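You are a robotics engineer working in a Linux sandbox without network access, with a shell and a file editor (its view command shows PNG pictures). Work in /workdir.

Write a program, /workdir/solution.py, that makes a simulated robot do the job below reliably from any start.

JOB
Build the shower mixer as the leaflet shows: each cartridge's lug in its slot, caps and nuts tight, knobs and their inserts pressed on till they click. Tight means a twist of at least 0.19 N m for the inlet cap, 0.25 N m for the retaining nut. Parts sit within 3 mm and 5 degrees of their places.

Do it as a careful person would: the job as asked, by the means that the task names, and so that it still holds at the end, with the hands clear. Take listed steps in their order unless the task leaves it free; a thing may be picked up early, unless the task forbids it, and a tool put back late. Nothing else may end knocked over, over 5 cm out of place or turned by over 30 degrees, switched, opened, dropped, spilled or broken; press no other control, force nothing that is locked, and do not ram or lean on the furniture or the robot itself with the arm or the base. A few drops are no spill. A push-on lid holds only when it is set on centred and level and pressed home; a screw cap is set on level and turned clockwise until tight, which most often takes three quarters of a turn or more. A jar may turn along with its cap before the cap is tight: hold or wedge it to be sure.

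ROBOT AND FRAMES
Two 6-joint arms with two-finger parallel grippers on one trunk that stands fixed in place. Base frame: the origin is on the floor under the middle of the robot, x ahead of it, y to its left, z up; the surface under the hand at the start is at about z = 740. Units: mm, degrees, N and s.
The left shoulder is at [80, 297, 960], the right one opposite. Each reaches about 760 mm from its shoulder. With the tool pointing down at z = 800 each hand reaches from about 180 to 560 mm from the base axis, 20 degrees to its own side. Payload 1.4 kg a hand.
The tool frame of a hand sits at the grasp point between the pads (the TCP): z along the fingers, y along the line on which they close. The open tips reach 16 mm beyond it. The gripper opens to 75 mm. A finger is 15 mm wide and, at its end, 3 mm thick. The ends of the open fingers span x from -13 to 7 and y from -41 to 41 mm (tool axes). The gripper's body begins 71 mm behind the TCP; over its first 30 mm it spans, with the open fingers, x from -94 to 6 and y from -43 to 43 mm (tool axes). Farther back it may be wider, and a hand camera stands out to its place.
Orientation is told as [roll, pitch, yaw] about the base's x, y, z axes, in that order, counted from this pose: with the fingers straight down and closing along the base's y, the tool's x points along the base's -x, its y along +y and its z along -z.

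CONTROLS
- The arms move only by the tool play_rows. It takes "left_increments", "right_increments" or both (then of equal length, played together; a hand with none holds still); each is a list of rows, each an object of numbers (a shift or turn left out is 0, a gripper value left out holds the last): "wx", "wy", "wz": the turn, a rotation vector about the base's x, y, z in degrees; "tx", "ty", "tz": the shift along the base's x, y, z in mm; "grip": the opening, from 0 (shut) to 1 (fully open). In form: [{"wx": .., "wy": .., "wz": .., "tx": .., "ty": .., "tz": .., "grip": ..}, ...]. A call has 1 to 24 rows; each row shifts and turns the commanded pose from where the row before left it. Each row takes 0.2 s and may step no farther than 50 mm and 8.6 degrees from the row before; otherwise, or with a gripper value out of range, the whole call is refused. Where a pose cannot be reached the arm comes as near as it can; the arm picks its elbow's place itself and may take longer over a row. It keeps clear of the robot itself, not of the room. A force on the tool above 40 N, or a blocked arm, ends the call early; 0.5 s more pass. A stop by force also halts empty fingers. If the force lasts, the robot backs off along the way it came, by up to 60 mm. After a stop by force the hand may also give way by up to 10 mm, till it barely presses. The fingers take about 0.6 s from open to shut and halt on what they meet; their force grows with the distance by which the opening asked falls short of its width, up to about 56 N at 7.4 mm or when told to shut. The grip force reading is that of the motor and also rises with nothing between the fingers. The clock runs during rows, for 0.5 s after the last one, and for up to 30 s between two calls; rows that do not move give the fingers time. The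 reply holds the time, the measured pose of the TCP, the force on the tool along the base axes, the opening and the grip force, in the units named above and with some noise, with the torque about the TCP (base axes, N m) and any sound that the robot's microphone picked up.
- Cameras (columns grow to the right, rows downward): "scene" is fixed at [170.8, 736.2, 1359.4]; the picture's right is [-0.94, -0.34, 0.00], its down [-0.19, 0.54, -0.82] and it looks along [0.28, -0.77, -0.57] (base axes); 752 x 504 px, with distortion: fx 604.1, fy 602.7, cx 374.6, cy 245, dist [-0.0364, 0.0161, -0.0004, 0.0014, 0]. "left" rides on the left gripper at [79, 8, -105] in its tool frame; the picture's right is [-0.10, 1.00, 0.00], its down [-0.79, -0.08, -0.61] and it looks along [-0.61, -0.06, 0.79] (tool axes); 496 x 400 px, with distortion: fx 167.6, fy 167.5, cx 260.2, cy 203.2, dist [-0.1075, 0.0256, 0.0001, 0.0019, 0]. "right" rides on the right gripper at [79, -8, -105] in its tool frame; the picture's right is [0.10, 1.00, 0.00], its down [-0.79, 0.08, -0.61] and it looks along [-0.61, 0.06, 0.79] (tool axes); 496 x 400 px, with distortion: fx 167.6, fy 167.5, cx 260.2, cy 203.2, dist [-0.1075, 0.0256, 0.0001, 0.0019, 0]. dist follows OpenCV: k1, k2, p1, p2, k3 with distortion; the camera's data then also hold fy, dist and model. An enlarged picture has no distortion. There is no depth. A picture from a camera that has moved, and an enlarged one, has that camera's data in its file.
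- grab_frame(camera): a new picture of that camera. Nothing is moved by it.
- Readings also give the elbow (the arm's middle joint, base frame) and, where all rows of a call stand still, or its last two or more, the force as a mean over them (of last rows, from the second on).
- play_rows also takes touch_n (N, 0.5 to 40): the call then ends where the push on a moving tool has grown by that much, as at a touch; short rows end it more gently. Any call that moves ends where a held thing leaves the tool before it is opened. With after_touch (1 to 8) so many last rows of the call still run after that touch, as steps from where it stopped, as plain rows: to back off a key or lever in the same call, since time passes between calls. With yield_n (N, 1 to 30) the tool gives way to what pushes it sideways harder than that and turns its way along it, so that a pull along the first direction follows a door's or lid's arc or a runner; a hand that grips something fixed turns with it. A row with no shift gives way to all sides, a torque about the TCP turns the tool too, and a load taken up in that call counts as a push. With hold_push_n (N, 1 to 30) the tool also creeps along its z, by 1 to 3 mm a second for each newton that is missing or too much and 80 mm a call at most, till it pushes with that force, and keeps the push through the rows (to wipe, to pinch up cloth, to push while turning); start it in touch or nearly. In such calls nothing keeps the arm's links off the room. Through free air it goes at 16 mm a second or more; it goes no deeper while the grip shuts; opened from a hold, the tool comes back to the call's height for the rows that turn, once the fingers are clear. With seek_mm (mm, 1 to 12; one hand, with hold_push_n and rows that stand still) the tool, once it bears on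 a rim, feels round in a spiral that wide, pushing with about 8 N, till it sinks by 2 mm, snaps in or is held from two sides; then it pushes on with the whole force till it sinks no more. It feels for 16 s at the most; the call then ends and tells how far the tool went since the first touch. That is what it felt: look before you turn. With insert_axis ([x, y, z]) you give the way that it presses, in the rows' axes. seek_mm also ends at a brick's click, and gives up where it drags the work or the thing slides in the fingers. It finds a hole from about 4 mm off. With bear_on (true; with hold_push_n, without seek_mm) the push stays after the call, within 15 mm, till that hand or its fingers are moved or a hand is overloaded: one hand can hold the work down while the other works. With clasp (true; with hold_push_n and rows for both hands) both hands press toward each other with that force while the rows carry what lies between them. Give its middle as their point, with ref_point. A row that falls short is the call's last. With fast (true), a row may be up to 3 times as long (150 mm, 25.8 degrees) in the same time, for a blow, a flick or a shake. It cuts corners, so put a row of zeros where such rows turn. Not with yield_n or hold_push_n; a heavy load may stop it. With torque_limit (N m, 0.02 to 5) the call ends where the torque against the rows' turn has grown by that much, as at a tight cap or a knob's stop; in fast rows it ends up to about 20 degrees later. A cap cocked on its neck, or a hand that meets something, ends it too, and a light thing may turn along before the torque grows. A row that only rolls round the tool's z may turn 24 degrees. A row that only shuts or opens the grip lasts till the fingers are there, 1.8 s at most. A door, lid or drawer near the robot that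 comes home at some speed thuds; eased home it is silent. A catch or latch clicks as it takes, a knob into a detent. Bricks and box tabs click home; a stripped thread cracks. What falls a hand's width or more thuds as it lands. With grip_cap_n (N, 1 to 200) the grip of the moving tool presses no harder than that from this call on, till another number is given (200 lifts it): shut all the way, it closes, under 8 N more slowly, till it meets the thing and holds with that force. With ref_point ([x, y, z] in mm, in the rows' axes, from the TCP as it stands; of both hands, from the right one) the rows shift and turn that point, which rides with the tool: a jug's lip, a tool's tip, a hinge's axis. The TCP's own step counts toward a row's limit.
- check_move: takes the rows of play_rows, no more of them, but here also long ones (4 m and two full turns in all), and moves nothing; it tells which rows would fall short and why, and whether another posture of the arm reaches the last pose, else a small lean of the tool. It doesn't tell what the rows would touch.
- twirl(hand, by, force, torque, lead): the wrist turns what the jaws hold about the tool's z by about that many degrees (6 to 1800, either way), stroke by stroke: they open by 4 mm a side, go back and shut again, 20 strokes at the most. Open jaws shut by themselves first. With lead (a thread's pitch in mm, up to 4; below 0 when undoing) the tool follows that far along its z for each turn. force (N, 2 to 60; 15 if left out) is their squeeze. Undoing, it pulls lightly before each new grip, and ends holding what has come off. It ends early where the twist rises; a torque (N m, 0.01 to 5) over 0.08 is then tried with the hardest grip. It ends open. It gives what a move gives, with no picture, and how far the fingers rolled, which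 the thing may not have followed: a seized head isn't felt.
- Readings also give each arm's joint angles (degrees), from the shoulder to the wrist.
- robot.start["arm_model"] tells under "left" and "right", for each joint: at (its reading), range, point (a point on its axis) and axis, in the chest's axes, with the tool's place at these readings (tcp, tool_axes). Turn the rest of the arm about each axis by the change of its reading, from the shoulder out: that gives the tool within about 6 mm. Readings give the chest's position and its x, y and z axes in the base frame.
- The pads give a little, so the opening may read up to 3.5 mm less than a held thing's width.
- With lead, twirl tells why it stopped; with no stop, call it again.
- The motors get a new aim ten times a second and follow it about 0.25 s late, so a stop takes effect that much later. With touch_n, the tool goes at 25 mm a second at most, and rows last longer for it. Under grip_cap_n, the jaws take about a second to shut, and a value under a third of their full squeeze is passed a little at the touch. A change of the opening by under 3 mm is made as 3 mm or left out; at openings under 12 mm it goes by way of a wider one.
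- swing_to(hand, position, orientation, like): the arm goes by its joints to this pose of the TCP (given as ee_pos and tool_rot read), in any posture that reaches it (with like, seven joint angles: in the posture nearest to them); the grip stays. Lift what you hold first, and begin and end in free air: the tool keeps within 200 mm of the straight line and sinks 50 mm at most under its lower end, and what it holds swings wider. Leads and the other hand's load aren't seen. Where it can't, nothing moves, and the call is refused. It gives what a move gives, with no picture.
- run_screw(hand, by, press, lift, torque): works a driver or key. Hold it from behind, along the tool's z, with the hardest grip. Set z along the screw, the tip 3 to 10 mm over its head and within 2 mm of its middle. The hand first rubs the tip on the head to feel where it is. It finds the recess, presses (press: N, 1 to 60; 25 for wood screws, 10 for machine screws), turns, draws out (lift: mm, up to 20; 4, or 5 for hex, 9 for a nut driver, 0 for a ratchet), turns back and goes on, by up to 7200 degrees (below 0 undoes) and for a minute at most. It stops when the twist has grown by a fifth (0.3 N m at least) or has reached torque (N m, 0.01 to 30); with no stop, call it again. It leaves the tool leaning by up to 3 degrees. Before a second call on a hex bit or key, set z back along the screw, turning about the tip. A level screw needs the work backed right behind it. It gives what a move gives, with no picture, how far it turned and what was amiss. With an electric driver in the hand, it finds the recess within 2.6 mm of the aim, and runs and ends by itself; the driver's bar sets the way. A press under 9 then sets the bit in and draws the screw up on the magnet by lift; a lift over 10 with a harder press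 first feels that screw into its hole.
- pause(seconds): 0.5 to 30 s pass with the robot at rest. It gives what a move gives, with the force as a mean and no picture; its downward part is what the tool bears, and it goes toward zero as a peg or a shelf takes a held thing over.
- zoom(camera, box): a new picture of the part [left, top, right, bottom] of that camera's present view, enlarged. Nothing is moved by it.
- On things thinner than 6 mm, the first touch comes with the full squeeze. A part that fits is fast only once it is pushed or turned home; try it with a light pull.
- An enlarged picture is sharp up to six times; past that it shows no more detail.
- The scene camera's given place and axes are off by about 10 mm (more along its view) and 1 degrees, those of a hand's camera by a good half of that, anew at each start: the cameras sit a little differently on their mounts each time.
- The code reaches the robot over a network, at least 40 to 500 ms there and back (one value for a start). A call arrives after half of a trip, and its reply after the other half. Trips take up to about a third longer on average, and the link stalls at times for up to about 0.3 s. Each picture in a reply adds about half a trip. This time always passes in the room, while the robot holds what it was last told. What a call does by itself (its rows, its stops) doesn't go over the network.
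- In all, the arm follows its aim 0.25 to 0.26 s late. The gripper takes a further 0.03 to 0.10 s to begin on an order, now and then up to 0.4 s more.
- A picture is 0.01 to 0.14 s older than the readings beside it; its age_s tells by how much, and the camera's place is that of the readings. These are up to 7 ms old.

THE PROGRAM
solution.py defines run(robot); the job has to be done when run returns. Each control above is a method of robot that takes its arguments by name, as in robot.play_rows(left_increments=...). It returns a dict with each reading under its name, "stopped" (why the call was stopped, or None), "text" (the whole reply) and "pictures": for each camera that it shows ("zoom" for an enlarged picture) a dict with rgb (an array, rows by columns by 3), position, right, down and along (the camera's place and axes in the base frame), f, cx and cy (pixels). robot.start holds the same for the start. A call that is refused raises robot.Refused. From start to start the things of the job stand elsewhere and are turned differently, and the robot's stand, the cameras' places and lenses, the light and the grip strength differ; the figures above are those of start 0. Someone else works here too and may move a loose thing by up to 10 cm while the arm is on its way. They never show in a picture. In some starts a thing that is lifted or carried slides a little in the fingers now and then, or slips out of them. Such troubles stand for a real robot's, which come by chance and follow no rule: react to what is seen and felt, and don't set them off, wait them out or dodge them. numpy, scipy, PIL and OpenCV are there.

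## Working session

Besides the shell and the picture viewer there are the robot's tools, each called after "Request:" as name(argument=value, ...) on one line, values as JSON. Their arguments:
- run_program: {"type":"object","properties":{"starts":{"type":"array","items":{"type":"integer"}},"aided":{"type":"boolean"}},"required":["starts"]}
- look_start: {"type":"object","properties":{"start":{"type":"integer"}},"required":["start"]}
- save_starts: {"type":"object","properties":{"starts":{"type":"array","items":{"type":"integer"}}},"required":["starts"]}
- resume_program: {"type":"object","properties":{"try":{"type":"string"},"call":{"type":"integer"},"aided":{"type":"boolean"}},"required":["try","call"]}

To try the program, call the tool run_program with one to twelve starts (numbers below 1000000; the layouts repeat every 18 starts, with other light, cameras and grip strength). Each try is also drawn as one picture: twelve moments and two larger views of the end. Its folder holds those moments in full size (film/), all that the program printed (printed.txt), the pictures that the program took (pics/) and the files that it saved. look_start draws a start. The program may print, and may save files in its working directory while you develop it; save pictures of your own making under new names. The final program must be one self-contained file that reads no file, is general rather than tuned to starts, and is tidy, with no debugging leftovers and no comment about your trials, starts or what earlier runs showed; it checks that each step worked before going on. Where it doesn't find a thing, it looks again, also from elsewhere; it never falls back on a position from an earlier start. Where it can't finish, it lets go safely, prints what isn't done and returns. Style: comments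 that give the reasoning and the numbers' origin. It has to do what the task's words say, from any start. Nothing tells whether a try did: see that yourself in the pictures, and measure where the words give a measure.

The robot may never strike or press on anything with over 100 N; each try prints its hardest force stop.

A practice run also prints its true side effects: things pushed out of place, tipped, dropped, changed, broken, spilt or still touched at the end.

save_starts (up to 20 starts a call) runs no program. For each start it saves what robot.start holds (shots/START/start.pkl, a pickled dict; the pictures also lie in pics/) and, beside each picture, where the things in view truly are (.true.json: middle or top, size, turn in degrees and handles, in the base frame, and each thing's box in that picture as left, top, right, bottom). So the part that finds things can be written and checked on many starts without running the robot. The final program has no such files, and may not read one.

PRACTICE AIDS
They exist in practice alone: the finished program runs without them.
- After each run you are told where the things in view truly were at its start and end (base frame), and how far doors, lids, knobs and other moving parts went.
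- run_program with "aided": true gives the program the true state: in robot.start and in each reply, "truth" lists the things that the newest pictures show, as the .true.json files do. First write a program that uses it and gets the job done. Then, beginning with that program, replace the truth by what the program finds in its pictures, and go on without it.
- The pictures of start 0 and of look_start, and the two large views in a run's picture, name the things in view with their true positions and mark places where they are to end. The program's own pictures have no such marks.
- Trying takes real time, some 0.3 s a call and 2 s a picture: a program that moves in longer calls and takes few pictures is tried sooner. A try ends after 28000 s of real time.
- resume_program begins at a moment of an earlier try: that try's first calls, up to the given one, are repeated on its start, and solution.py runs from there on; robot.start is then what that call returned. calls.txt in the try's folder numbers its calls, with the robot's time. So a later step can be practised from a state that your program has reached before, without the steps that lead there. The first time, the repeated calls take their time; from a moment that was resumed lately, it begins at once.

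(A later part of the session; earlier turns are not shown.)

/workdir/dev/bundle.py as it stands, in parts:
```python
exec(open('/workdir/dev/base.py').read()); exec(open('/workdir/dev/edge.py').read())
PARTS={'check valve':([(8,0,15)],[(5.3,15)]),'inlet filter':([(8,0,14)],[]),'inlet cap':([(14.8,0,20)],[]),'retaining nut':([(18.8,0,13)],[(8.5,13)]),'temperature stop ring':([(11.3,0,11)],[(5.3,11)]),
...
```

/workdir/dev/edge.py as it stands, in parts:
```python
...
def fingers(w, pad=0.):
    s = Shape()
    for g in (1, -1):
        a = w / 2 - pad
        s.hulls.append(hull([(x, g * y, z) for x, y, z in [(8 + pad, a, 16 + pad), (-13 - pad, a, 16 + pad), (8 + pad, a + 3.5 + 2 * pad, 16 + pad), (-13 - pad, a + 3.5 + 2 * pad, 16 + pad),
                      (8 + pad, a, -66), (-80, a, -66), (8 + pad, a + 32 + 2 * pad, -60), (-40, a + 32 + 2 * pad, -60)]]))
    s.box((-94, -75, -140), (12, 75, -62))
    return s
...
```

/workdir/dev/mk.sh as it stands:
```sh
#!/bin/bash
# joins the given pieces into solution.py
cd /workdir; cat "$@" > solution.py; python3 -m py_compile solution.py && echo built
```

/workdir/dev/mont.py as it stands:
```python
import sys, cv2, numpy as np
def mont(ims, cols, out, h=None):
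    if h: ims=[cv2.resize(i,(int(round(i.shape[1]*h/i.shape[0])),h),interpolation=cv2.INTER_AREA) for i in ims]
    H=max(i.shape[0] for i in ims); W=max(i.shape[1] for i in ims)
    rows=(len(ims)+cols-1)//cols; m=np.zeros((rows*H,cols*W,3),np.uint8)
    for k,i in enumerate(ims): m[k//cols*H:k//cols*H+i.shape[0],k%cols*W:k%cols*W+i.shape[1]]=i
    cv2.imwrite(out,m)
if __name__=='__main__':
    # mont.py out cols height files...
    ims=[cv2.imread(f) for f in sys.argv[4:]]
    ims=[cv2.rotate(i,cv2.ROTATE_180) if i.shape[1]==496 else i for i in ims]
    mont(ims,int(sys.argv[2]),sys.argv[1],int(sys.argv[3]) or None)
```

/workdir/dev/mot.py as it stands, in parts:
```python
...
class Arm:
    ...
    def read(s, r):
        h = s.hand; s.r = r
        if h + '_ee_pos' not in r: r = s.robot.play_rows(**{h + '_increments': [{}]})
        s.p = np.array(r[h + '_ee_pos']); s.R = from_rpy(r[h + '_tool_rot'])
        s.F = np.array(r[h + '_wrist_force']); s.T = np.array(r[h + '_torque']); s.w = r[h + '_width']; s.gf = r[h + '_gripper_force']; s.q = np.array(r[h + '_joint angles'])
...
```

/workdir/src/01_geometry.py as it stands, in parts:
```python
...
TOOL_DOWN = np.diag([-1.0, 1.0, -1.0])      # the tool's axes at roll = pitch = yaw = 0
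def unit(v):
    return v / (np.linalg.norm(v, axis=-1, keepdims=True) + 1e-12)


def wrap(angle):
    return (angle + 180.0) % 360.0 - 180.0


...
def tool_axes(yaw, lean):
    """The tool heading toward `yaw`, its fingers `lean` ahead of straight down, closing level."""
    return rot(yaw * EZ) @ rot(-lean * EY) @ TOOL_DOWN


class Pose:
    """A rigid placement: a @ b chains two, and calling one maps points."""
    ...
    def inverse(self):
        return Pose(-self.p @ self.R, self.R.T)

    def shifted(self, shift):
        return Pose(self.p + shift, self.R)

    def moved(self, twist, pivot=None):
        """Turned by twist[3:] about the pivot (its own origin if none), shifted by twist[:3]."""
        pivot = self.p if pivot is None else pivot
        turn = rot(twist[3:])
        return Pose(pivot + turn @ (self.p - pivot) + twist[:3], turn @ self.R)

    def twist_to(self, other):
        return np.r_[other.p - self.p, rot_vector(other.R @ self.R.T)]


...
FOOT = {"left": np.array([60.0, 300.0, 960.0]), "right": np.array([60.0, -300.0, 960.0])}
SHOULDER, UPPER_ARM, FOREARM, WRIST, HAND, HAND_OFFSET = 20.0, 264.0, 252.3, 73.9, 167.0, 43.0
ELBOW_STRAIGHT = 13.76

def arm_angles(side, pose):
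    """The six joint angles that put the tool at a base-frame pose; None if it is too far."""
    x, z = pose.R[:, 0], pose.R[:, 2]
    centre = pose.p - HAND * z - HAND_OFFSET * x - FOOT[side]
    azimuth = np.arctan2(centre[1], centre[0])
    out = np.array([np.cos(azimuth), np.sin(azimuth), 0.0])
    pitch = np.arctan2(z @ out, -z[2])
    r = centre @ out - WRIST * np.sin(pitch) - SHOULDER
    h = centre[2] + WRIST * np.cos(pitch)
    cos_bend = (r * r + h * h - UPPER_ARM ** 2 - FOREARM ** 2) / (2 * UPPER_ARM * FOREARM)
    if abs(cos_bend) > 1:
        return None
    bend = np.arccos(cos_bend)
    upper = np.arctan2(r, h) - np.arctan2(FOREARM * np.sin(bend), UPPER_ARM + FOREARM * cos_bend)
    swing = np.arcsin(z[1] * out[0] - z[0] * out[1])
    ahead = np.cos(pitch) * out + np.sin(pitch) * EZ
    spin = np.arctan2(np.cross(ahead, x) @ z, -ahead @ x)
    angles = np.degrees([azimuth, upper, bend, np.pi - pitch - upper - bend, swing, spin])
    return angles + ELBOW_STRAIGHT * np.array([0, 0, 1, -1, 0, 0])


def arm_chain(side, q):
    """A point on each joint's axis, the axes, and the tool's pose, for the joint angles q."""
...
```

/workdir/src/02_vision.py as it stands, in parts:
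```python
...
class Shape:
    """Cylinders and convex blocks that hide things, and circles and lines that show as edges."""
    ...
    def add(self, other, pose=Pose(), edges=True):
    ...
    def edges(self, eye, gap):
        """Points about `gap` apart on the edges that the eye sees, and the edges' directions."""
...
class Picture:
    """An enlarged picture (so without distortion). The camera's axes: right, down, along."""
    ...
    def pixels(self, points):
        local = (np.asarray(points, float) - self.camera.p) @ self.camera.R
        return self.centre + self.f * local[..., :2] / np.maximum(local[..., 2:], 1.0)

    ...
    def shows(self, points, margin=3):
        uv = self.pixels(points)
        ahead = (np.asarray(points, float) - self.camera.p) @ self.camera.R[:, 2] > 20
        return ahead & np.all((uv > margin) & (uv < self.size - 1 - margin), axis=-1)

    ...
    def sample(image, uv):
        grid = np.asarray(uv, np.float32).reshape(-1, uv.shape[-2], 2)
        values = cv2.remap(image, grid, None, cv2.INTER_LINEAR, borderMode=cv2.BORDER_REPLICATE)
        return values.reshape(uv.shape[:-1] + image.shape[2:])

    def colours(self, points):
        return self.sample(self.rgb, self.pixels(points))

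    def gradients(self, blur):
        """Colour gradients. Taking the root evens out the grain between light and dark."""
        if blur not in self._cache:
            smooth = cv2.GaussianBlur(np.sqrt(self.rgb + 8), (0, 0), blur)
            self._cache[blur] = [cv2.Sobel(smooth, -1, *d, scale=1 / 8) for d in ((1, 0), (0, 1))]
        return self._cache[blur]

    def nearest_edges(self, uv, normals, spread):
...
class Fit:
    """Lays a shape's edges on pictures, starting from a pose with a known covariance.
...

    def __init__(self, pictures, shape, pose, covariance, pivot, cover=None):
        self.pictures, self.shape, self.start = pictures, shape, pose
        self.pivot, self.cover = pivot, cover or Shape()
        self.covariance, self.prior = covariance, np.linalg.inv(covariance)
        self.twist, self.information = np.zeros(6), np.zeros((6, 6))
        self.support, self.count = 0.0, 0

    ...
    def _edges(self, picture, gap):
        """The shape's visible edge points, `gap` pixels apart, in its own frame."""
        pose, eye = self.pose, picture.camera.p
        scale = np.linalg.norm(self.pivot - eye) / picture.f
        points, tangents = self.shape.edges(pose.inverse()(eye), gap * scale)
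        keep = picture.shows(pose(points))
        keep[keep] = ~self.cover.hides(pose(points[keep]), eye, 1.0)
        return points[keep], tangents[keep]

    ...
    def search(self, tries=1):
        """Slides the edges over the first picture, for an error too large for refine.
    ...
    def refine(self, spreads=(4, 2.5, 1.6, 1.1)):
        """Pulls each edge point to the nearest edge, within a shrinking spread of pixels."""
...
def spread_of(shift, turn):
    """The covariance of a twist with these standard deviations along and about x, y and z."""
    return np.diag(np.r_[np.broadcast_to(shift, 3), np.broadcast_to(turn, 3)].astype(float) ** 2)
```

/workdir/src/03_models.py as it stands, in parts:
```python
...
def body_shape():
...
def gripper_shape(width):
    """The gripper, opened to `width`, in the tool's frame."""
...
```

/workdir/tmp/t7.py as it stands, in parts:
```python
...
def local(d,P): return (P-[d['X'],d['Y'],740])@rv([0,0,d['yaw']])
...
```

```bash
cd /workdir && python3 - <<'E'
s=open('src/01_geometry.py').read()
s=s.replace('''def arm_angles(side, pose):
    """The six joint angles that put the tool at a base-frame pose; None if it is too far."""''','''def arm_angles(side, pose):
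    """The six joint angles that put the tool at a base-frame pose, or stretch it toward there."""''')
s=s.replace('''    if abs(cos_bend) > 1:
        return None
    bend = np.arccos(cos_bend)
    upper = np.arctan2(r, h) - np.arctan2(FOREARM * np.sin(bend), UPPER_ARM + FOREARM * cos_bend)
''','''    bend = np.arccos(np.clip(cos_bend, -1, 1))
    upper = np.arctan2(r, h) - np.arctan2(FOREARM * np.sin(bend), UPPER_ARM + FOREARM * np.cos(bend))
''')
open('src/01_geometry.py','w').write(s)
s=open('src/02_vision.py').read()
s=s.replace('''    def __init__(self, pictures, shape, pose, covariance, pivot, cover=None):''','''    def __init__(self, pictures, shape, pose, covariance, pivot, cover=None):''')
open('src/02_vision.py','w').write(s)
E
cat > src/04_hand.py <<'E'
# ---------------------------------------------------------------------------------------------
# A hand: what its readings truly mean, and how to get it somewhere.
# ---------------------------------------------------------------------------------------------

FULL_WIDTH = 75.0
ROW_SHIFT, ROW_TURN, CALL_ROWS = 45.0, 8.0, 24      # a little inside play_rows' limits
ROW_KEYS = ("tx", "ty", "tz", "wx", "wy", "wz")
# How far each joint trails its command through friction, in degrees.
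JOINT_LAG = np.array([0.24, 0.85, 0.5, 0.4, 0.45, 0.36])
# A rocking that overcomes that friction in all joints while the fingertips move little.
ROCKING = np.array([0.5, 1.3, -1.0, -0.8, 0.8, 0.8])
# The play in the joints, in degrees, and over how much joint travel it changes.
SLACK, SLACK_MEMORY = np.array([0.15, 0.12, 0.12, 0.2, 0.25, 0.25]), 15.0


class Trouble(Exception):
    """A step did not go as it should."""


def camera_of(picture):
    axes = np.array([picture["right"], picture["down"], picture["along"]]).T
    return Pose(picture["position"], Rotation.from_matrix(axes).as_matrix())


def corners_of(low, high):
    return np.array(list(itertools.product(*zip(low, high))), float)


class Hand:
    """One arm with its gripper and camera.

    The readings are off by centimetres and degrees, so a Kalman filter learns their errors from
    every look at something known: an offset, a sag under gravity and a slack for each joint,
    and where the robot stands in the body's frame. `tool` and all goals are in that frame.
    """

    def __init__(self, robot, side):
        self.robot, self.side = robot, side
        self.outward = 1 if side == "left" else -1
        self.lens = robot.start["pictures"][side]
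        self._read(robot.start)
        self.command = self.reading
        self.given_mount = self.mount = self.reading.inverse() @ camera_of(self.lens)
        ranges = np.array(robot.start["arm_model"][side]["range"])[[0, 1, 3, 4, 5, 6]]
        self.limits = ranges - 90.0 * (np.arange(6) == 4)[:, None]
        self.stand = Pose((0, 0, -740))     # the base frame in the body's frame
        self.errors = np.zeros(24)
        self.doubt = np.diag(np.r_[[2.0] * 6, [0.6] * 6, SLACK, 25, 25, 5, 0.7, 0.7, 4] ** 2)
        self.slack_at = self.angles

    def _read(self, reply):
        side = self.side
        turn = Rotation.from_euler("xyz", reply[side + "_tool_rot"], degrees=True).as_matrix()
        self.reading = Pose(reply[side + "_ee_pos"], turn @ TOOL_DOWN)
        self.width = reply[side + "_width"]
        self.force = np.array(reply[side + "_wrist_force"])
        self.torque = np.array(reply[side + "_torque"])

    @property
    def angles(self):
        return arm_angles(self.side, self.reading)

    # From readings to the truth and back.

    def _slack_kept(self, q):
        return np.exp(-np.abs(q - self.slack_at).max() / SLACK_MEMORY)

    def true_tool(self, q, errors=None):
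        offset, sag, slack, stand = (self.errors if errors is None else errors).reshape(4, 6)
        points, axes, tool = arm_chain(self.side, q)
        # Rough weights in N (upper arm, forearm, wrist, hand) and how many joints carry each.
        loads = [((points[1] + points[2]) / 2, 10, 2), ((points[2] + points[3]) / 2, 10, 3),
                 (points[3], 4, 4), (points[4], 4, 5), (points[4] + 70 * tool.R[:, 2], 7, 6)]
        torque = np.zeros(6)
        for centre, weight, joints in loads:
            arm, axis = (centre - points[:joints]) / 1000, axes[:joints]
            torque[:joints] += weight * (arm[:, 0] * axis[:, 1] - arm[:, 1] * axis[:, 0])
        tool = arm_chain(self.side, q + offset + sag * torque + slack * self._slack_kept(q))[2]
        return (self.stand @ tool).moved(stand, np.zeros(3))

    @property
    def tool(self):
        return self.true_tool(self.angles)

    def angles_for(self, goal):
        """The joint readings at which the tool truly is at the goal."""
        to_base = self.stand.inverse()
        reading = wanted = to_base @ goal
        for _ in range(3):
            q = arm_angles(self.side, reading)
            reading = arm_chain(self.side, q)[2] @ (to_base @ self.true_tool(q)).inverse() @ wanted
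        return arm_angles(self.side, reading)

    def reaches(self, q, bend=18.0):
        """Whether the joints have room to rock there. A straighter elbow is hard to steer."""
        return (q[2] > ELBOW_STRAIGHT + bend
                and np.all((q > self.limits[:, 0] + 5) & (q < self.limits[:, 1] - 5)))

    # Looking.

    def _zoom(self, local):
        """An enlarged picture that just holds these points, given in the camera's frame."""
        lens = self.lens
        flat = local[:, :2] / np.maximum(local[:, 2], 0.5 * np.abs(local[:, :2]).max(1))[:, None]
        r2 = (flat * flat).sum(1, keepdims=True)
        uv = lens["f"] * flat * (1 + lens["dist"][0] * r2 + lens["dist"][1] * r2 * r2)
        uv += (lens["cx"], lens["cy"])
        size = np.array(lens["rgb"].shape[1::-1])
        half = size / 2 * np.clip((np.ptp(uv, axis=0) / size).max(), 1 / 6, 1)
        middle = (uv.min(0) + uv.max(0)) / 2
        return self._zoom_box(np.clip(middle, half, size - half), half)

    def _zoom_box(self, middle, half):
        box = [int(round(v)) for v in np.r_[middle - half, middle + half]]
        data = self.robot.zoom(camera=self.side, box=box)["pictures"]["zoom"]
        self.reading = camera_of(data) @ self.given_mount.inverse()
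        return Picture(data, self.tool @ self.mount)

    def look(self, points):
        """A picture of these points, with its camera placed in the body's frame."""
        return self._zoom((self.tool @ self.mount).inverse()(points))

    def look_around(self):
        """Pictures of the two thirds of the view that the gripper leaves free."""
        size = np.array(self.lens["rgb"].shape[1::-1])
        half = size / 2 / 2.6
        return [self._zoom_box(np.array([u, v]), half)
                for u, v in [(size[0] / 2 + k * 1.7 * half[0], half[1] + 1.5 * half[1] * row)
                             for row in (0, 1) for k in (-1, 0, 1)] if row_free(u, v)]

    def cover(self):
        """What the gripper hides from its own camera."""
        return Shape().add(gripper_shape(self.width), self.tool, edges=False)

    def find_camera(self):
        """Finds how the camera sits on the gripper, from the outline of the fingers."""
        covariance = spread_of(7, 0.7)
        for width, reach in ((FULL_WIDTH, 62), (24.0, 34)):
            self.open(width)
            tips = corners_of((-10, -reach, -5), (20, reach, 30))
            picture = self._zoom(self.mount.inverse()(tips))
            picture.camera = self.mount
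            fit = Fit([picture], gripper_shape(self.width), Pose(), covariance, self.mount.p)
            fit.search(5 if width == FULL_WIDTH else 1).refine((8, 5, 3, 2, 1.2))
            self.mount = fit.pose.inverse() @ self.mount
            covariance = np.linalg.inv(fit.prior + fit.information) + spread_of(0.3, 0.1)
        return fit.support

    def sight(self, pictures, shape, pose=Pose(), own=0.0, tries=1, cover=None):
        """Fits a shape to pictures taken from where the hand is. `own` is the covariance of the
        shape's own pose; that of the camera is added to it."""
        q = self.angles
        kept = np.ones(24)
        kept[12:18] = self._slack_kept(q)
        self.errors, self.doubt = self.errors * kept, self.doubt * np.outer(kept, kept)
        self.doubt[12:18, 12:18] += np.diag(SLACK ** 2 * (1 - kept[12:18] ** 2))
        self.slack_at = q
        # An error of the hand shows as the opposite twist of what it sees.
        tool = self.true_tool(q)
        slopes = np.array([pose.twist_to(tool @ self.true_tool(q, self.errors + 0.01 * e).inverse() @ pose)
                           for e in np.eye(24)]).T / 0.01
        covariance = slopes @ self.doubt @ slopes.T + own + spread_of(0.15, 0.03)
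        fit = Fit(pictures, shape, pose, covariance, pose.p, self.cover().add(cover or Shape()))
        fit.gain = self.doubt @ slopes.T @ fit.prior
        return fit.search(tries).refine((7, 4, 2.5, 1.6, 1.1) if tries > 1 else (4, 2.5, 1.6, 1.1))

    def learn(self, fit):
        """Takes over the share of a fit's twist that is the hand's error. Gives the shape's pose."""
        before = self.tool
        left = np.linalg.inv(fit.prior + fit.information)
        self.errors = self.errors + fit.gain @ fit.twist
        self.doubt = self.doubt - fit.gain @ (fit.covariance - left) @ fit.gain.T
        change = self.tool @ before.inverse()
        for picture in fit.pictures:
            picture.camera = change @ picture.camera
        return change @ fit.pose

    # Moving.

    def play(self, commands=(), rest=0, **options):
        """Plays commanded base-frame poses, then rows that stand still. Gives why it stopped."""
        rows = []
        for command in commands:
            twist = self.command.twist_to(command)
            count = int(max(np.linalg.norm(twist[:3]) / ROW_SHIFT,
                            np.linalg.norm(twist[3:]) / ROW_TURN)) + 1
            rows += [dict(zip(ROW_KEYS, map(float, twist / count)))] * count
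            self.command = command
        return self.play_rows(rows + [{}] * rest, **options)

    def play_rows(self, rows, **options):
        for first in range(0, len(rows), CALL_ROWS):
            self.reply = self.robot.play_rows(
                **{self.side + "_increments": rows[first:first + CALL_ROWS]}, **options)
            self._read(self.reply)
            if self.reply["stopped"]:
                self.command = self.reading
                return self.reply["stopped"]
        return None

    def play_angles(self, path, rest=0, **options):
        return self.play([arm_chain(self.side, q)[2] for q in path], rest, **options)

    def open(self, width, **options):
        self.play_rows([{"grip": float(np.clip(width / FULL_WIDTH, 0, 1))}], **options)

    def route(self, goals):
        """Joint angles on a way through the goals that sweeps round the arm's foot."""
        foot = self.stand(FOOT[self.side])
        path, here = [], self.tool
        for goal in goals:
            a, b = here.p - foot, goal.p - foot
            sweep = wrap(np.degrees(np.arctan2(b[1], b[0]) - np.arctan2(a[1], a[0])))
            twist = here.twist_to(goal.moved(np.r_[0, 0, 0, 0, 0, -sweep], foot))
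            whole = here.twist_to(goal)
            count = int(max(np.linalg.norm(whole[:3]) / 38, np.linalg.norm(whole[3:]) / 7)) + 1
            for share in np.arange(1, count + 1) / count:
                pose = here.moved(share * twist).moved(np.r_[0, 0, 0, 0, 0, share * sweep], foot)
                path.append(self.angles_for(pose))
            here = goal
        return path

    def go(self, *goals, settle=False):
        """Moves through free air. To settle, it ends with a fading rocking of the joints, which
        leaves each in the middle of its friction, and so where it is told."""
        path = self.route(goals)
        if settle:
            path += [path[-1] + ROCKING * size * (-1) ** k
                     for k, size in enumerate(np.linspace(2, 0.2, 10))] + [path[-1]]
        stopped = self.play_angles(path, rest=1)
        if stopped:
            raise Trouble(f"the {self.side} arm was stopped on its way")
        if settle:
            self.command = self.reading


E
python3 - <<'E'
s=open('/workdir/src/04_hand.py').read()
a=s.index('    def look_around(self):'); b=s.index('    def cover(self):')
s=s[:a]+'''    def look_around(self):
        """Pictures of the part of the view that the gripper leaves free, 2.6 times enlarged."""
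        size = np.array(self.lens["rgb"].shape[1::-1])
        return [self._zoom_box(size * middle, size / 5.2)
                for middle in ((0.5, 0.4), (0.2, 0.3), (0.5, 0.2), (0.8, 0.3))]

'''+s[b:]
open('/workdir/src/04_hand.py','w').write(s)
E
cat > dev/dbg.py <<'E'


# ---- development hooks (never part of the final program)
import pickle, time
LOG = open('log.txt', 'w')
def log(*a):
    print(*[np.round(x, 2).tolist() if isinstance(x, (np.ndarray, float, np.floating)) else x for x in a], file=LOG, flush=True)
SAVED = []
def keep(name, obj): pickle.dump(obj, open(name + '.pkl', 'wb'))
E
cat > dev/c1.py <<'E'
def raw(hand, pic):
    return dict(rgb=pic.rgb.astype(np.uint8), f=pic.f, cx=pic.centre[0], cy=pic.centre[1], p=hand.reading.p, R=hand.reading.R, w=hand.width)
def reachable(hand, pose):
    foot = hand.stand(FOOT[hand.side])
    while not hand.reaches(hand.angles_for(pose), 25):
        pose = pose.shifted(unit((foot - pose.p) * (1, 1, 0)) * 10)
    return pose
def run(robot):
    out = dict(start={k: v for k, v in robot.start.items()}, truth={})
    def note():
        r = robot.zoom(camera='scene', box=[0, 0, 752, 504])
        for t in r['truth']: out['truth'][(t['name'], tuple(t['centre']))] = t
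    hands = [Hand(robot, s) for s in ('left', 'right')]
    plate = [t for t in robot.start['truth'] if t['name'] == 'face plate'][0]['centre']
    body = np.array([plate[0] + 120, plate[1], 0.])
    zb = Hand._zoom_box
    def rec(self, middle, half):
        box = [int(round(v)) for v in np.r_[middle - half, middle + half]]
        r = self.robot.zoom(camera=self.side, box=box); data = r['pictures']['zoom']
        for t in r['truth']: out['truth'][(t['name'], tuple(t['centre']))] = t
        self.reading = camera_of(data) @ self.given_mount.inverse()
        pic = Picture(data, self.tool @ self.mount); out.setdefault(self.side, []).append(dict(raw(self, pic), tag=tag[0], box=box)); return pic
    Hand._zoom_box = rec; tag = ['']
    for h in hands: h.go(Pose((290, h.outward * 300, 270), tool_axes(0, 20)))
    for h in hands:
        o = h.outward
        h.go(Pose((290, o * 150, 260), tool_axes(-o * 5, 25)))
        tag[0] = 'fingers'; log(h.side, h.find_camera(), h.given_mount.twist_to(h.mount)); h.open(75)
        tag[0] = 'A'; h.look_around()
        h.go(reachable(h, Pose(body + (-150, o * 270, 250), tool_axes(-o * 10, 25)))); tag[0] = 'B'; h.look_around()
        h.go(reachable(h, Pose(body + (-10, o * 130, 200), tool_axes(-o * 65, 30)))); tag[0] = 'C'; h.look_around()
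        h.go(Pose((290, h.outward * 380, 270), tool_axes(0, 20)))
    keep('data', out)
E
dev/mk.sh src/0[1-4]*.py dev/dbg.py dev/c1.py
```

```text
built
```

Request:
run_program(starts=[0], aided=true)

```text
start 0: the program crashed; ended at 6 s after 5 calls; force stops 0; side effects: none; picture: runs/012_start0/film.png
truly, at the start (base frame, mm): check valve middle [393.0, 251.0, 748.0], turned -77.0 degrees; inlet filter middle [314.0, 142.0, 747.0], turned 10.0 degrees; check valve middle [501.0, -183.0, 748.0], turned 107.0 degrees; inlet filter middle [382.0, -52.0, 747.0], turned -11.0 degrees; thermostatic cartridge middle [360.0, 203.0, 780.0], turned -5.0 degrees; trim sleeve middle [585.0, 321.0, 761.0], turned -146.0 degrees; diverter cartridge middle [639.0, 24.0, 774.0], turned 0.0 degrees; trim sleeve middle [640.0, -227.0, 761.0], turned -32.0 degrees; temperature stop ring middle [632.0, 219.0, 745.0], turned 90.0 degrees; face plate middle [450.0, 52.0, 744.0], turned 90.0 degrees; inlet cap middle [353.0, -111.0, 750.0], turned -145.0 degrees; inlet cap middle [370.0, -6.0, 750.0], turned -165.0 degrees; retaining nut middle [566.0, 241.0, 746.0], turned -91.0 degrees; temperature knob middle [469.0, 274.0, 756.0], turned 125.0 degrees; knob insert middle [370.0, 306.0, 748.0], turned 172.0 degrees; retaining nut middle [344.0, -197.0, 746.0], turned 71.0 degrees
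truly, at the end (base frame, mm): check valve middle [393.0, 251.0, 748.0], turned -77.0 degrees; inlet filter middle [314.0, 142.0, 747.0], turned 10.0 degrees; check valve middle [501.0, -183.0, 748.0], turned 107.0 degrees; inlet filter middle [382.0, -52.0, 747.0], turned -11.0 degrees; thermostatic cartridge middle [360.0, 203.0, 780.0], turned -5.0 degrees; trim sleeve middle [585.0, 321.0, 761.0], turned -146.0 degrees; diverter cartridge middle [639.0, 24.0, 774.0], turned 0.0 degrees; trim sleeve middle [640.0, -227.0, 761.0], turned -32.0 degrees; temperature stop ring middle [632.0, 219.0, 745.0], turned 90.0 degrees; face plate middle [450.0, 52.0, 744.0], turned 90.0 degrees; inlet cap middle [353.0, -111.0, 750.0], turned -145.0 degrees; inlet cap middle [370.0, -6.0, 750.0], turned -165.0 degrees; retaining nut middle [566.0, 241.0, 746.0], turned -91.0 degrees; temperature knob middle [469.0, 274.0, 756.0], turned 125.0 degrees; knob insert middle [370.0, 306.0, 748.0], turned 172.0 degrees; retaining nut middle [344.0, -197.0, 746.0], turned 71.0 degrees
solution.py:219: RuntimeWarning: divide by zero encountered in scalar divide
  count = max(1, int(np.linalg.norm(end - start) / gap))
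Traceback (most recent call last):
  File "solution.py", line 763, in run
    tag[0] = 'fingers'; log(h.side, h.find_camera(), h.given_mount.twist_to(h.mount)); h.open(75)
                                    ~~~~~~~~~~~~~^^
  File "solution.py", line 634, in find_camera
    fit.search(5 if width == FULL_WIDTH else 1).refine((8, 5, 3, 2, 1.2))
    ~~~~~~~~~~^^^^^^^^^^^^^^^^^^^^^^^^^^^^^^^^^
  File "solution.py", line 359, in search
    points, tangents = self._edges(picture, 5)
                       ~~~~~~~~~~~^^^^^^^^^^^^
  File "solution.py", line 340, in _edges
    points, tangents = self.shape.edges(pose.inverse()(eye), gap * scale)
                       ~~~~~~~~~~~~~~~~^^^^^^^^^^^^^^^^^^^^^^^^^^^^^^^^^^
  File "solution.py", line 219, in edges
    count = max(1, int(np.linalg.norm(end - start) / gap))
                   ~~~^^^^^^^^^^^^^^^^^^^^^^^^^^^^^^^^^^^
OverflowError: cannot convert float infinity to integer
```

```bash
cd /workdir && sed -i 's/scale = np.linalg.norm(self.pivot - eye) \/ picture.f/scale = np.linalg.norm(pose.p - eye) \/ picture.f/' src/02_vision.py && dev/mk.sh src/0[1-4]*.py dev/dbg.py dev/c1.py
```

```text
built
```

Request:
run_program(starts=[0], aided=true)

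```text
start 0: the program ran to its end; ended at 31 s after 44 calls; force stops 0; side effects: none; picture: runs/013_start0/film.png
truly, at the start (base frame, mm): check valve middle [393.0, 251.0, 748.0], turned -77.0 degrees; inlet filter middle [314.0, 142.0, 747.0], turned 10.0 degrees; check valve middle [501.0, -183.0, 748.0], turned 107.0 degrees; inlet filter middle [382.0, -52.0, 747.0], turned -11.0 degrees; thermostatic cartridge middle [360.0, 203.0, 780.0], turned -5.0 degrees; trim sleeve middle [585.0, 321.0, 761.0], turned -146.0 degrees; diverter cartridge middle [639.0, 24.0, 774.0], turned 0.0 degrees; trim sleeve middle [640.0, -227.0, 761.0], turned -32.0 degrees; temperature stop ring middle [632.0, 219.0, 745.0], turned 90.0 degrees; face plate middle [450.0, 52.0, 744.0], turned 90.0 degrees; inlet cap middle [353.0, -111.0, 750.0], turned -145.0 degrees; inlet cap middle [370.0, -6.0, 750.0], turned -165.0 degrees; retaining nut middle [566.0, 241.0, 746.0], turned -91.0 degrees; temperature knob middle [469.0, 274.0, 756.0], turned 125.0 degrees; knob insert middle [370.0, 306.0, 748.0], turned 172.0 degrees; retaining nut middle [344.0, -197.0, 746.0], turned 71.0 degrees
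truly, at the end (base frame, mm): check valve middle [393.0, 251.0, 748.0], turned -77.0 degrees; inlet filter middle [314.0, 142.0, 747.0], turned 10.0 degrees; check valve middle [501.0, -183.0, 748.0], turned 107.0 degrees; inlet filter middle [382.0, -52.0, 747.0], turned -11.0 degrees; thermostatic cartridge middle [360.0, 203.0, 780.0], turned -5.0 degrees; trim sleeve middle [585.0, 321.0, 761.0], turned -146.0 degrees; diverter cartridge middle [639.0, 24.0, 774.0], turned 0.0 degrees; trim sleeve middle [640.0, -227.0, 761.0], turned -32.0 degrees; temperature stop ring middle [632.0, 219.0, 745.0], turned 90.0 degrees; face plate middle [450.0, 52.0, 744.0], turned 90.0 degrees; inlet cap middle [353.0, -111.0, 750.0], turned -145.0 degrees; inlet cap middle [370.0, -6.0, 750.0], turned -165.0 degrees; retaining nut middle [566.0, 241.0, 746.0], turned -91.0 degrees; temperature knob middle [469.0, 274.0, 756.0], turned 125.0 degrees; knob insert middle [370.0, 306.0, 748.0], turned 172.0 degrees; retaining nut middle [344.0, -197.0, 746.0], turned 71.0 degrees
```

```bash
cd /workdir && cat runs/013_start0/log.txt; python3 dev/mont.py tmp/a.png 7 230 $(ls runs/013_start0/pics/*zoom.png)
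```

```text
left 0.76 [-13.85, 1.33, 12.19, 0.07, 0.45, -0.82]
right 0.75 [-2.53, -2.25, -3.66, 0.15, -0.02, 0.59]
```

View /workdir/tmp/a.png

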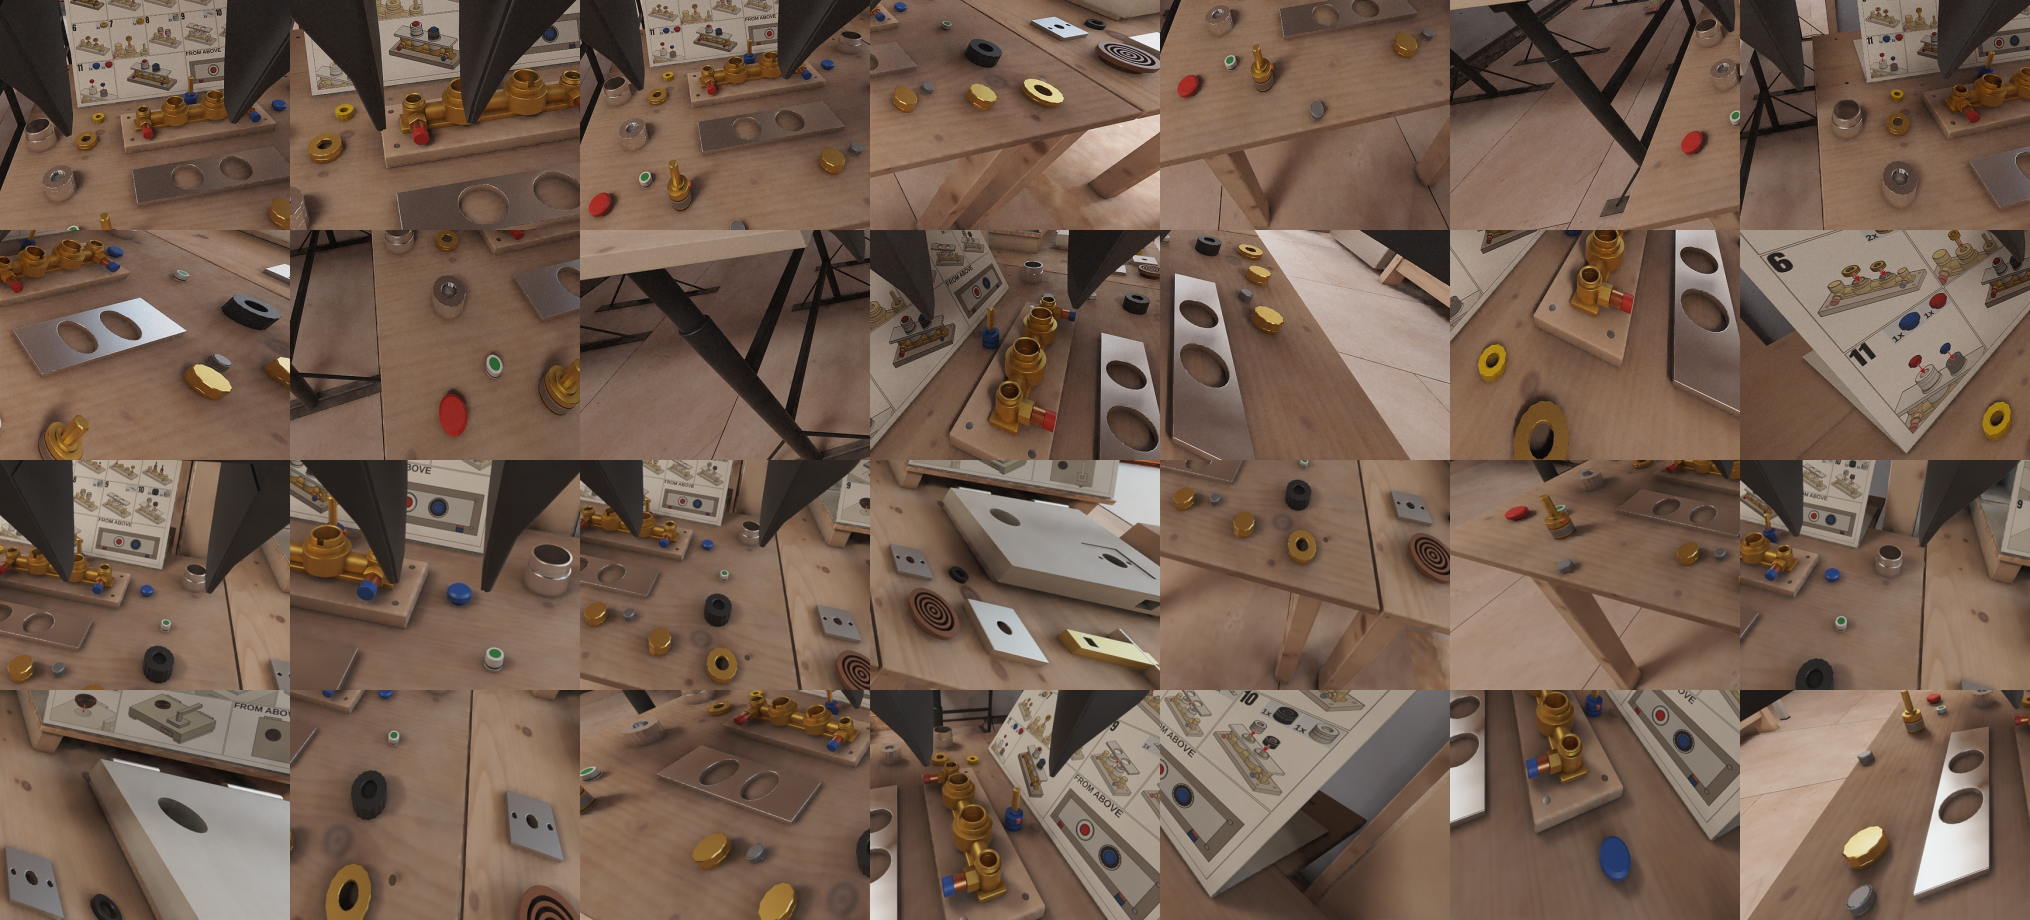

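```bash
cd /workdir && python3 - <<'E'
s=open('/workdir/src/04_hand.py').read()
a=s.index('    def look_around(self):'); b=s.index('    def cover(self):')
s=s[:a]+s[b:]
a=s.index('        middle = (uv.min(0) + uv.max(0)) / 2\n'); b=s.index('        box = [int(round(v))')
s=s[:a]+'        middle = np.clip((uv.min(0) + uv.max(0)) / 2, half, size - half)\n'+s[b:]
s=s.replace('''    # Looking.
''','''    def within_reach(self, pose):
        """The pose, drawn toward the arm's foot as far as is needed to reach it."""
        inward = unit((self.stand(FOOT[self.side]) - pose.p) * (1, 1, 0))
        while self.angles_for(pose)[2] < ELBOW_STRAIGHT + 25:
            pose = pose.shifted(10 * inward)
        return pose

    # Looking.
''')
open('/workdir/src/04_hand.py','w').write(s)
s=open('/workdir/src/02_vision.py').read()
s=s.replace('''    def colours(self, points):
        return self.sample(self.rgb, self.pixels(points))
''','''    def colours(self, points):
        return self.sample(self.rgb, self.pixels(points))

    def tints(self):
        """The logs of red over green, of green over blue and of green, at each pixel."""
        if "tints" not in self._cache:
            logs = np.log(cv2.GaussianBlur(self.rgb, (0, 0), 0.8) + 10)
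            self._cache["tints"] = np.dstack([-np.diff(logs, axis=2), logs[..., 1]])
        return self._cache["tints"]
''')
open('/workdir/src/02_vision.py','w').write(s)
E
cat > src/05_survey.py <<'E'
# ---------------------------------------------------------------------------------------------
# Finding the body and the loose parts.
# ---------------------------------------------------------------------------------------------

def guess_body(picture):
    """The body's rough pose: a row of brass on a bare board, a red cap and a blue cap before it."""
    tints = picture.tints() - np.median(picture.tints(), axis=(0, 1))
    brass = np.clip(tints[..., 1] / 0.5, 0, 1)
    red = np.clip((tints[..., 0] - np.maximum(tints[..., 1], 0)) / 0.5, 0, 1)
    blue = np.clip(-tints[..., 0] / 0.5, 0, 1)
    brass, red, blue = (cv2.GaussianBlur(m, (0, 0), picture.f / 150) for m in (brass, red, blue))
    signs = [(brass, 1, [(0, y, 40) for y in np.linspace(-INLET_Y, INLET_Y, 11)]),
             (brass, -1, [(-40, y, 15) for y in (-60, 0, 60)] + [(0, -128, 15), (0, 128, 15)]),
             (red, 0.7, [PIPE_CAP]), (blue, 0.7, [PIPE_CAP * (1, -1, 1)])]
    grid = np.mgrid[400:700:4, -300:300:4, 0:1].reshape(3, -1).T
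    best = (-np.inf, None)
    # The readings are still uncorrected here, so the height is in doubt too.
    for yaw, height in itertools.product(range(-24, 25, 4), (-30, 0, 30)):
        pose = Pose(height * EZ, rot(yaw * EZ))
        score = sum(weight * picture.sample(image, picture.pixels(pose(points)[:, None] + grid)).mean(0)
                    for image, weight, points in signs)
        if score.max() > best[0]:
            best = (score.max(), pose.shifted(grid[score.argmax()]))
    score, pose = best
    ray = pose(30 * EZ) - picture.camera.p
    return score, pose.shifted(-ray * pose.p[2] / ray[2])


def find_body(hand):
    """Makes the body's frame the hand's frame. Tells whether the body was found."""
    picture = hand.look(corners_of((460, -240, 30), (620, 200, 30)))
    score, pose = guess_body(picture)
    if score < 0.7:
        return False
    hand.stand = pose.inverse() @ hand.stand
    body = body_shape()
    for tries in (5, 1):
        fit = hand.sight([hand.look(corners_of((-50, -150, 0), (50, 150, 60)))], body, tries=tries)
        hand.learn(fit)
    log(score, pose.p, fit.support)
    return fit.support > 0.4


E
cat > dev/c1.py <<'E'
def run(robot):
    out = dict(truth={}, pics=[])
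    zoom = robot.zoom
    class R:
        start = robot.start; play_rows = staticmethod(robot.play_rows)
        @staticmethod
        def zoom(**k):
            r = zoom(**k)
            for t in r['truth']: out['truth'][(t['name'], tuple(t['centre']))] = t
            return r
    hands = [Hand(R, s) for s in ('left', 'right')]
    def save(h, tag, pics):
        for p in pics: out['pics'].append(dict(rgb=p.rgb.astype(np.uint8), f=p.f, cx=p.centre[0], cy=p.centre[1], cam=(p.camera.p, p.camera.R), tool=(h.tool.p, h.tool.R), side=h.side, tag=tag, w=h.width, stand=(h.stand.p, h.stand.R), read=(h.reading.p, h.reading.R)))
    def view(h, tag, pose, tiles):
        if pose is not None: h.go(h.within_reach(pose))
        p = h.look(corners_of((-50, -140, 0), (50, 140, 60))); fit = h.sight([p], body_shape()); h.learn(fit); log(h.side, tag, fit.support, fit.count, fit.twist)
        save(h, tag + 'body', [p]); save(h, tag, [h.look(corners_of((x0, h.outward * y0, 10), (x1, h.outward * y1, 10))) for x0, x1, y0, y1 in tiles])
    for h in hands: h.go(Pose((290, h.outward * 340, 270), tool_axes(0, 20)))
    for h in hands:
        o = h.outward
        h.go(Pose((255, o * 120, 265), tool_axes(-o * 8, 32)))
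        log(h.side, h.find_camera(), h.given_mount.twist_to(h.mount)); h.open(75)
        log(find_body(h))
        view(h, 'A', None, [(-270, -90, -130, 130), (-270, -90, 130, 370), (-90, 140, -130, 130), (-90, 140, 130, 370)])
        view(h, 'B', Pose((-150, o * 230, 230), tool_axes(-o * 15, 25)), [(-200, -60, -60, 160), (-200, -60, 160, 370), (-60, 140, -60, 160), (-60, 140, 160, 370)])
        view(h, 'C', Pose((10, o * 110, 190), tool_axes(-o * 65, 35)), [(40, 130, -150, 150)])
        log(h.errors)
        h.go(Pose(h.stand((290, o * 380, 1010)), tool_axes(0, 20)))
    keep('data', out)
E
dev/mk.sh src/0[1-5]*.py dev/dbg.py dev/c1.py
```

```text
built
```

Request:
run_program(starts=[0], aided=true)

```text
start 0: the program ran to its end; ended at 38 s after 50 calls; force stops 0; side effects: none; picture: runs/014_start0/film.png
truly, at the start (base frame, mm): check valve middle [393.0, 251.0, 748.0], turned -77.0 degrees; inlet filter middle [314.0, 142.0, 747.0], turned 10.0 degrees; check valve middle [501.0, -183.0, 748.0], turned 107.0 degrees; inlet filter middle [382.0, -52.0, 747.0], turned -11.0 degrees; thermostatic cartridge middle [360.0, 203.0, 780.0], turned -5.0 degrees; trim sleeve middle [585.0, 321.0, 761.0], turned -146.0 degrees; diverter cartridge middle [639.0, 24.0, 774.0], turned 0.0 degrees; trim sleeve middle [640.0, -227.0, 761.0], turned -32.0 degrees; temperature stop ring middle [632.0, 219.0, 745.0], turned 90.0 degrees; face plate middle [450.0, 52.0, 744.0], turned 90.0 degrees; inlet cap middle [353.0, -111.0, 750.0], turned -145.0 degrees; inlet cap middle [370.0, -6.0, 750.0], turned -165.0 degrees; retaining nut middle [566.0, 241.0, 746.0], turned -91.0 degrees; temperature knob middle [469.0, 274.0, 756.0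], turned 125.0 degrees; knob insert middle [370.0, 306.0, 748.0], turned 172.0 degrees; retaining nut middle [344.0, -197.0, 746.0], turned 71.0 degrees
truly, at the end (base frame, mm): check valve middle [393.0, 251.0, 748.0], turned -77.0 degrees; inlet filter middle [314.0, 142.0, 747.0], turned 10.0 degrees; check valve middle [501.0, -183.0, 748.0], turned 107.0 degrees; inlet filter middle [382.0, -52.0, 747.0], turned -11.0 degrees; thermostatic cartridge middle [360.0, 203.0, 780.0], turned -5.0 degrees; trim sleeve middle [585.0, 321.0, 761.0], turned -146.0 degrees; diverter cartridge middle [639.0, 24.0, 774.0], turned 0.0 degrees; trim sleeve middle [640.0, -227.0, 761.0], turned -32.0 degrees; temperature stop ring middle [632.0, 219.0, 745.0], turned 90.0 degrees; face plate middle [450.0, 52.0, 744.0], turned 90.0 degrees; inlet cap middle [353.0, -111.0, 750.0], turned -145.0 degrees; inlet cap middle [370.0, -6.0, 750.0], turned -165.0 degrees; retaining nut middle [566.0, 241.0, 746.0], turned -91.0 degrees; temperature knob middle [469.0, 274.0, 756.0], turned 125.0 degrees; knob insert middle [370.0, 306.0, 748.0], turned 172.0 degrees; retaining nut middle [344.0, -197.0, 746.0], turned 71.0 degrees
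```

```bash
cd /workdir && cat runs/014_start0/log.txt; cat > dev/lib.py <<'E'
import sys, glob, pickle, time
sys.path.insert(0,'/workdir/dev'); from mont import mont
for _f in sorted(glob.glob('/workdir/src/0*.py')): exec(compile(open(_f).read(), _f, 'exec'))
np.set_printoptions(precision=2, suppress=True, linewidth=200)
def log(*a): print(*[np.round(x, 2).tolist() if isinstance(x, (np.ndarray, float, np.floating)) else x for x in a])
def pic_of(d): 
    p=Picture(d, Pose(*d['cam'])); p.d=d; return p
def draw(pic, pts=None, k=1.0, gain=1.25, col=(255,255,0), text=None):
    im=cv2.resize(cv2.convertScaleAbs(np.ascontiguousarray(pic.rgb[:,:,::-1]),alpha=gain),None,fx=k,fy=k,interpolation=cv2.INTER_CUBIC)
    if pts is not None and len(pts):
        for u in pic.pixels(pts[pic.shows(pts)]): cv2.circle(im,(int(((u[0]+.5)*k-.5)*16),int(((u[1]+.5)*k-.5)*16)),9,col,-1,cv2.LINE_AA,4)
    im=cv2.rotate(im,cv2.ROTATE_180)
    if text: cv2.putText(im,text,(4,16),0,.5,(0,255,0),1,cv2.LINE_AA)
    return im
E
python3 - <<'E'
exec(open('/workdir/dev/lib.py').read())
D=pickle.load(open('/workdir/runs/014_start0/data.pkl','rb'))
b=body_shape(); ims=[]
for d in D['pics']:
    p=pic_of(d); ims.append(draw(p,b.edges(p.camera.p,3)[0],text=d['side']+d['tag']))
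mont(ims,6,'/workdir/tmp/a.png',270)
E
```

```text
left 0.76 [-13.92, 1.32, 12.21, 0.08, 0.48, -0.83]
2.069999933242798 [576.0, 8.0, 0.0] 0.72
True
left A 0.72 1422 [-0.31, -0.13, -0.32, 0.0, 0.01, -0.02]
left B 0.68 1266 [2.1, 26.63, -21.48, 1.63, 0.31, -0.04]
left C 0.71 719 [-7.25, 1.14, -12.9, 0.03, 1.52, -0.35]
[-0.31, 2.72, 0.0, -0.86, 1.43, 2.11, 0.0, -0.17, 0.2, 0.06, -0.47, 0.0, 0.06, -0.02, -0.04, -0.13, 0.14, 0.14, -0.68, -23.0, 8.16, 1.25, 0.35, 3.48]
right 0.75 [-2.56, -2.3, -3.65, 0.14, -0.02, 0.56]
2.1500000953674316 [587.29, 66.52, 0.0] 0.68
True
right A 0.68 1374 [0.03, 0.22, -0.61, 0.01, -0.02, 0.04]
right B 0.68 1297 [-1.72, -17.27, -29.85, -1.33, 1.69, -0.4]
right C 0.69 1039 [-6.75, -0.39, -4.0, -0.15, 0.87, 0.04]
[-0.79, 2.9, -0.0, -1.1, -1.39, -0.12, 0.0, -0.13, 0.0, -0.08, -0.29, 0.0, -0.05, -0.02, -0.1, -0.31, -0.05, 0.05, -2.25, 24.68, 5.68, -1.79, 0.22, -2.46]
```

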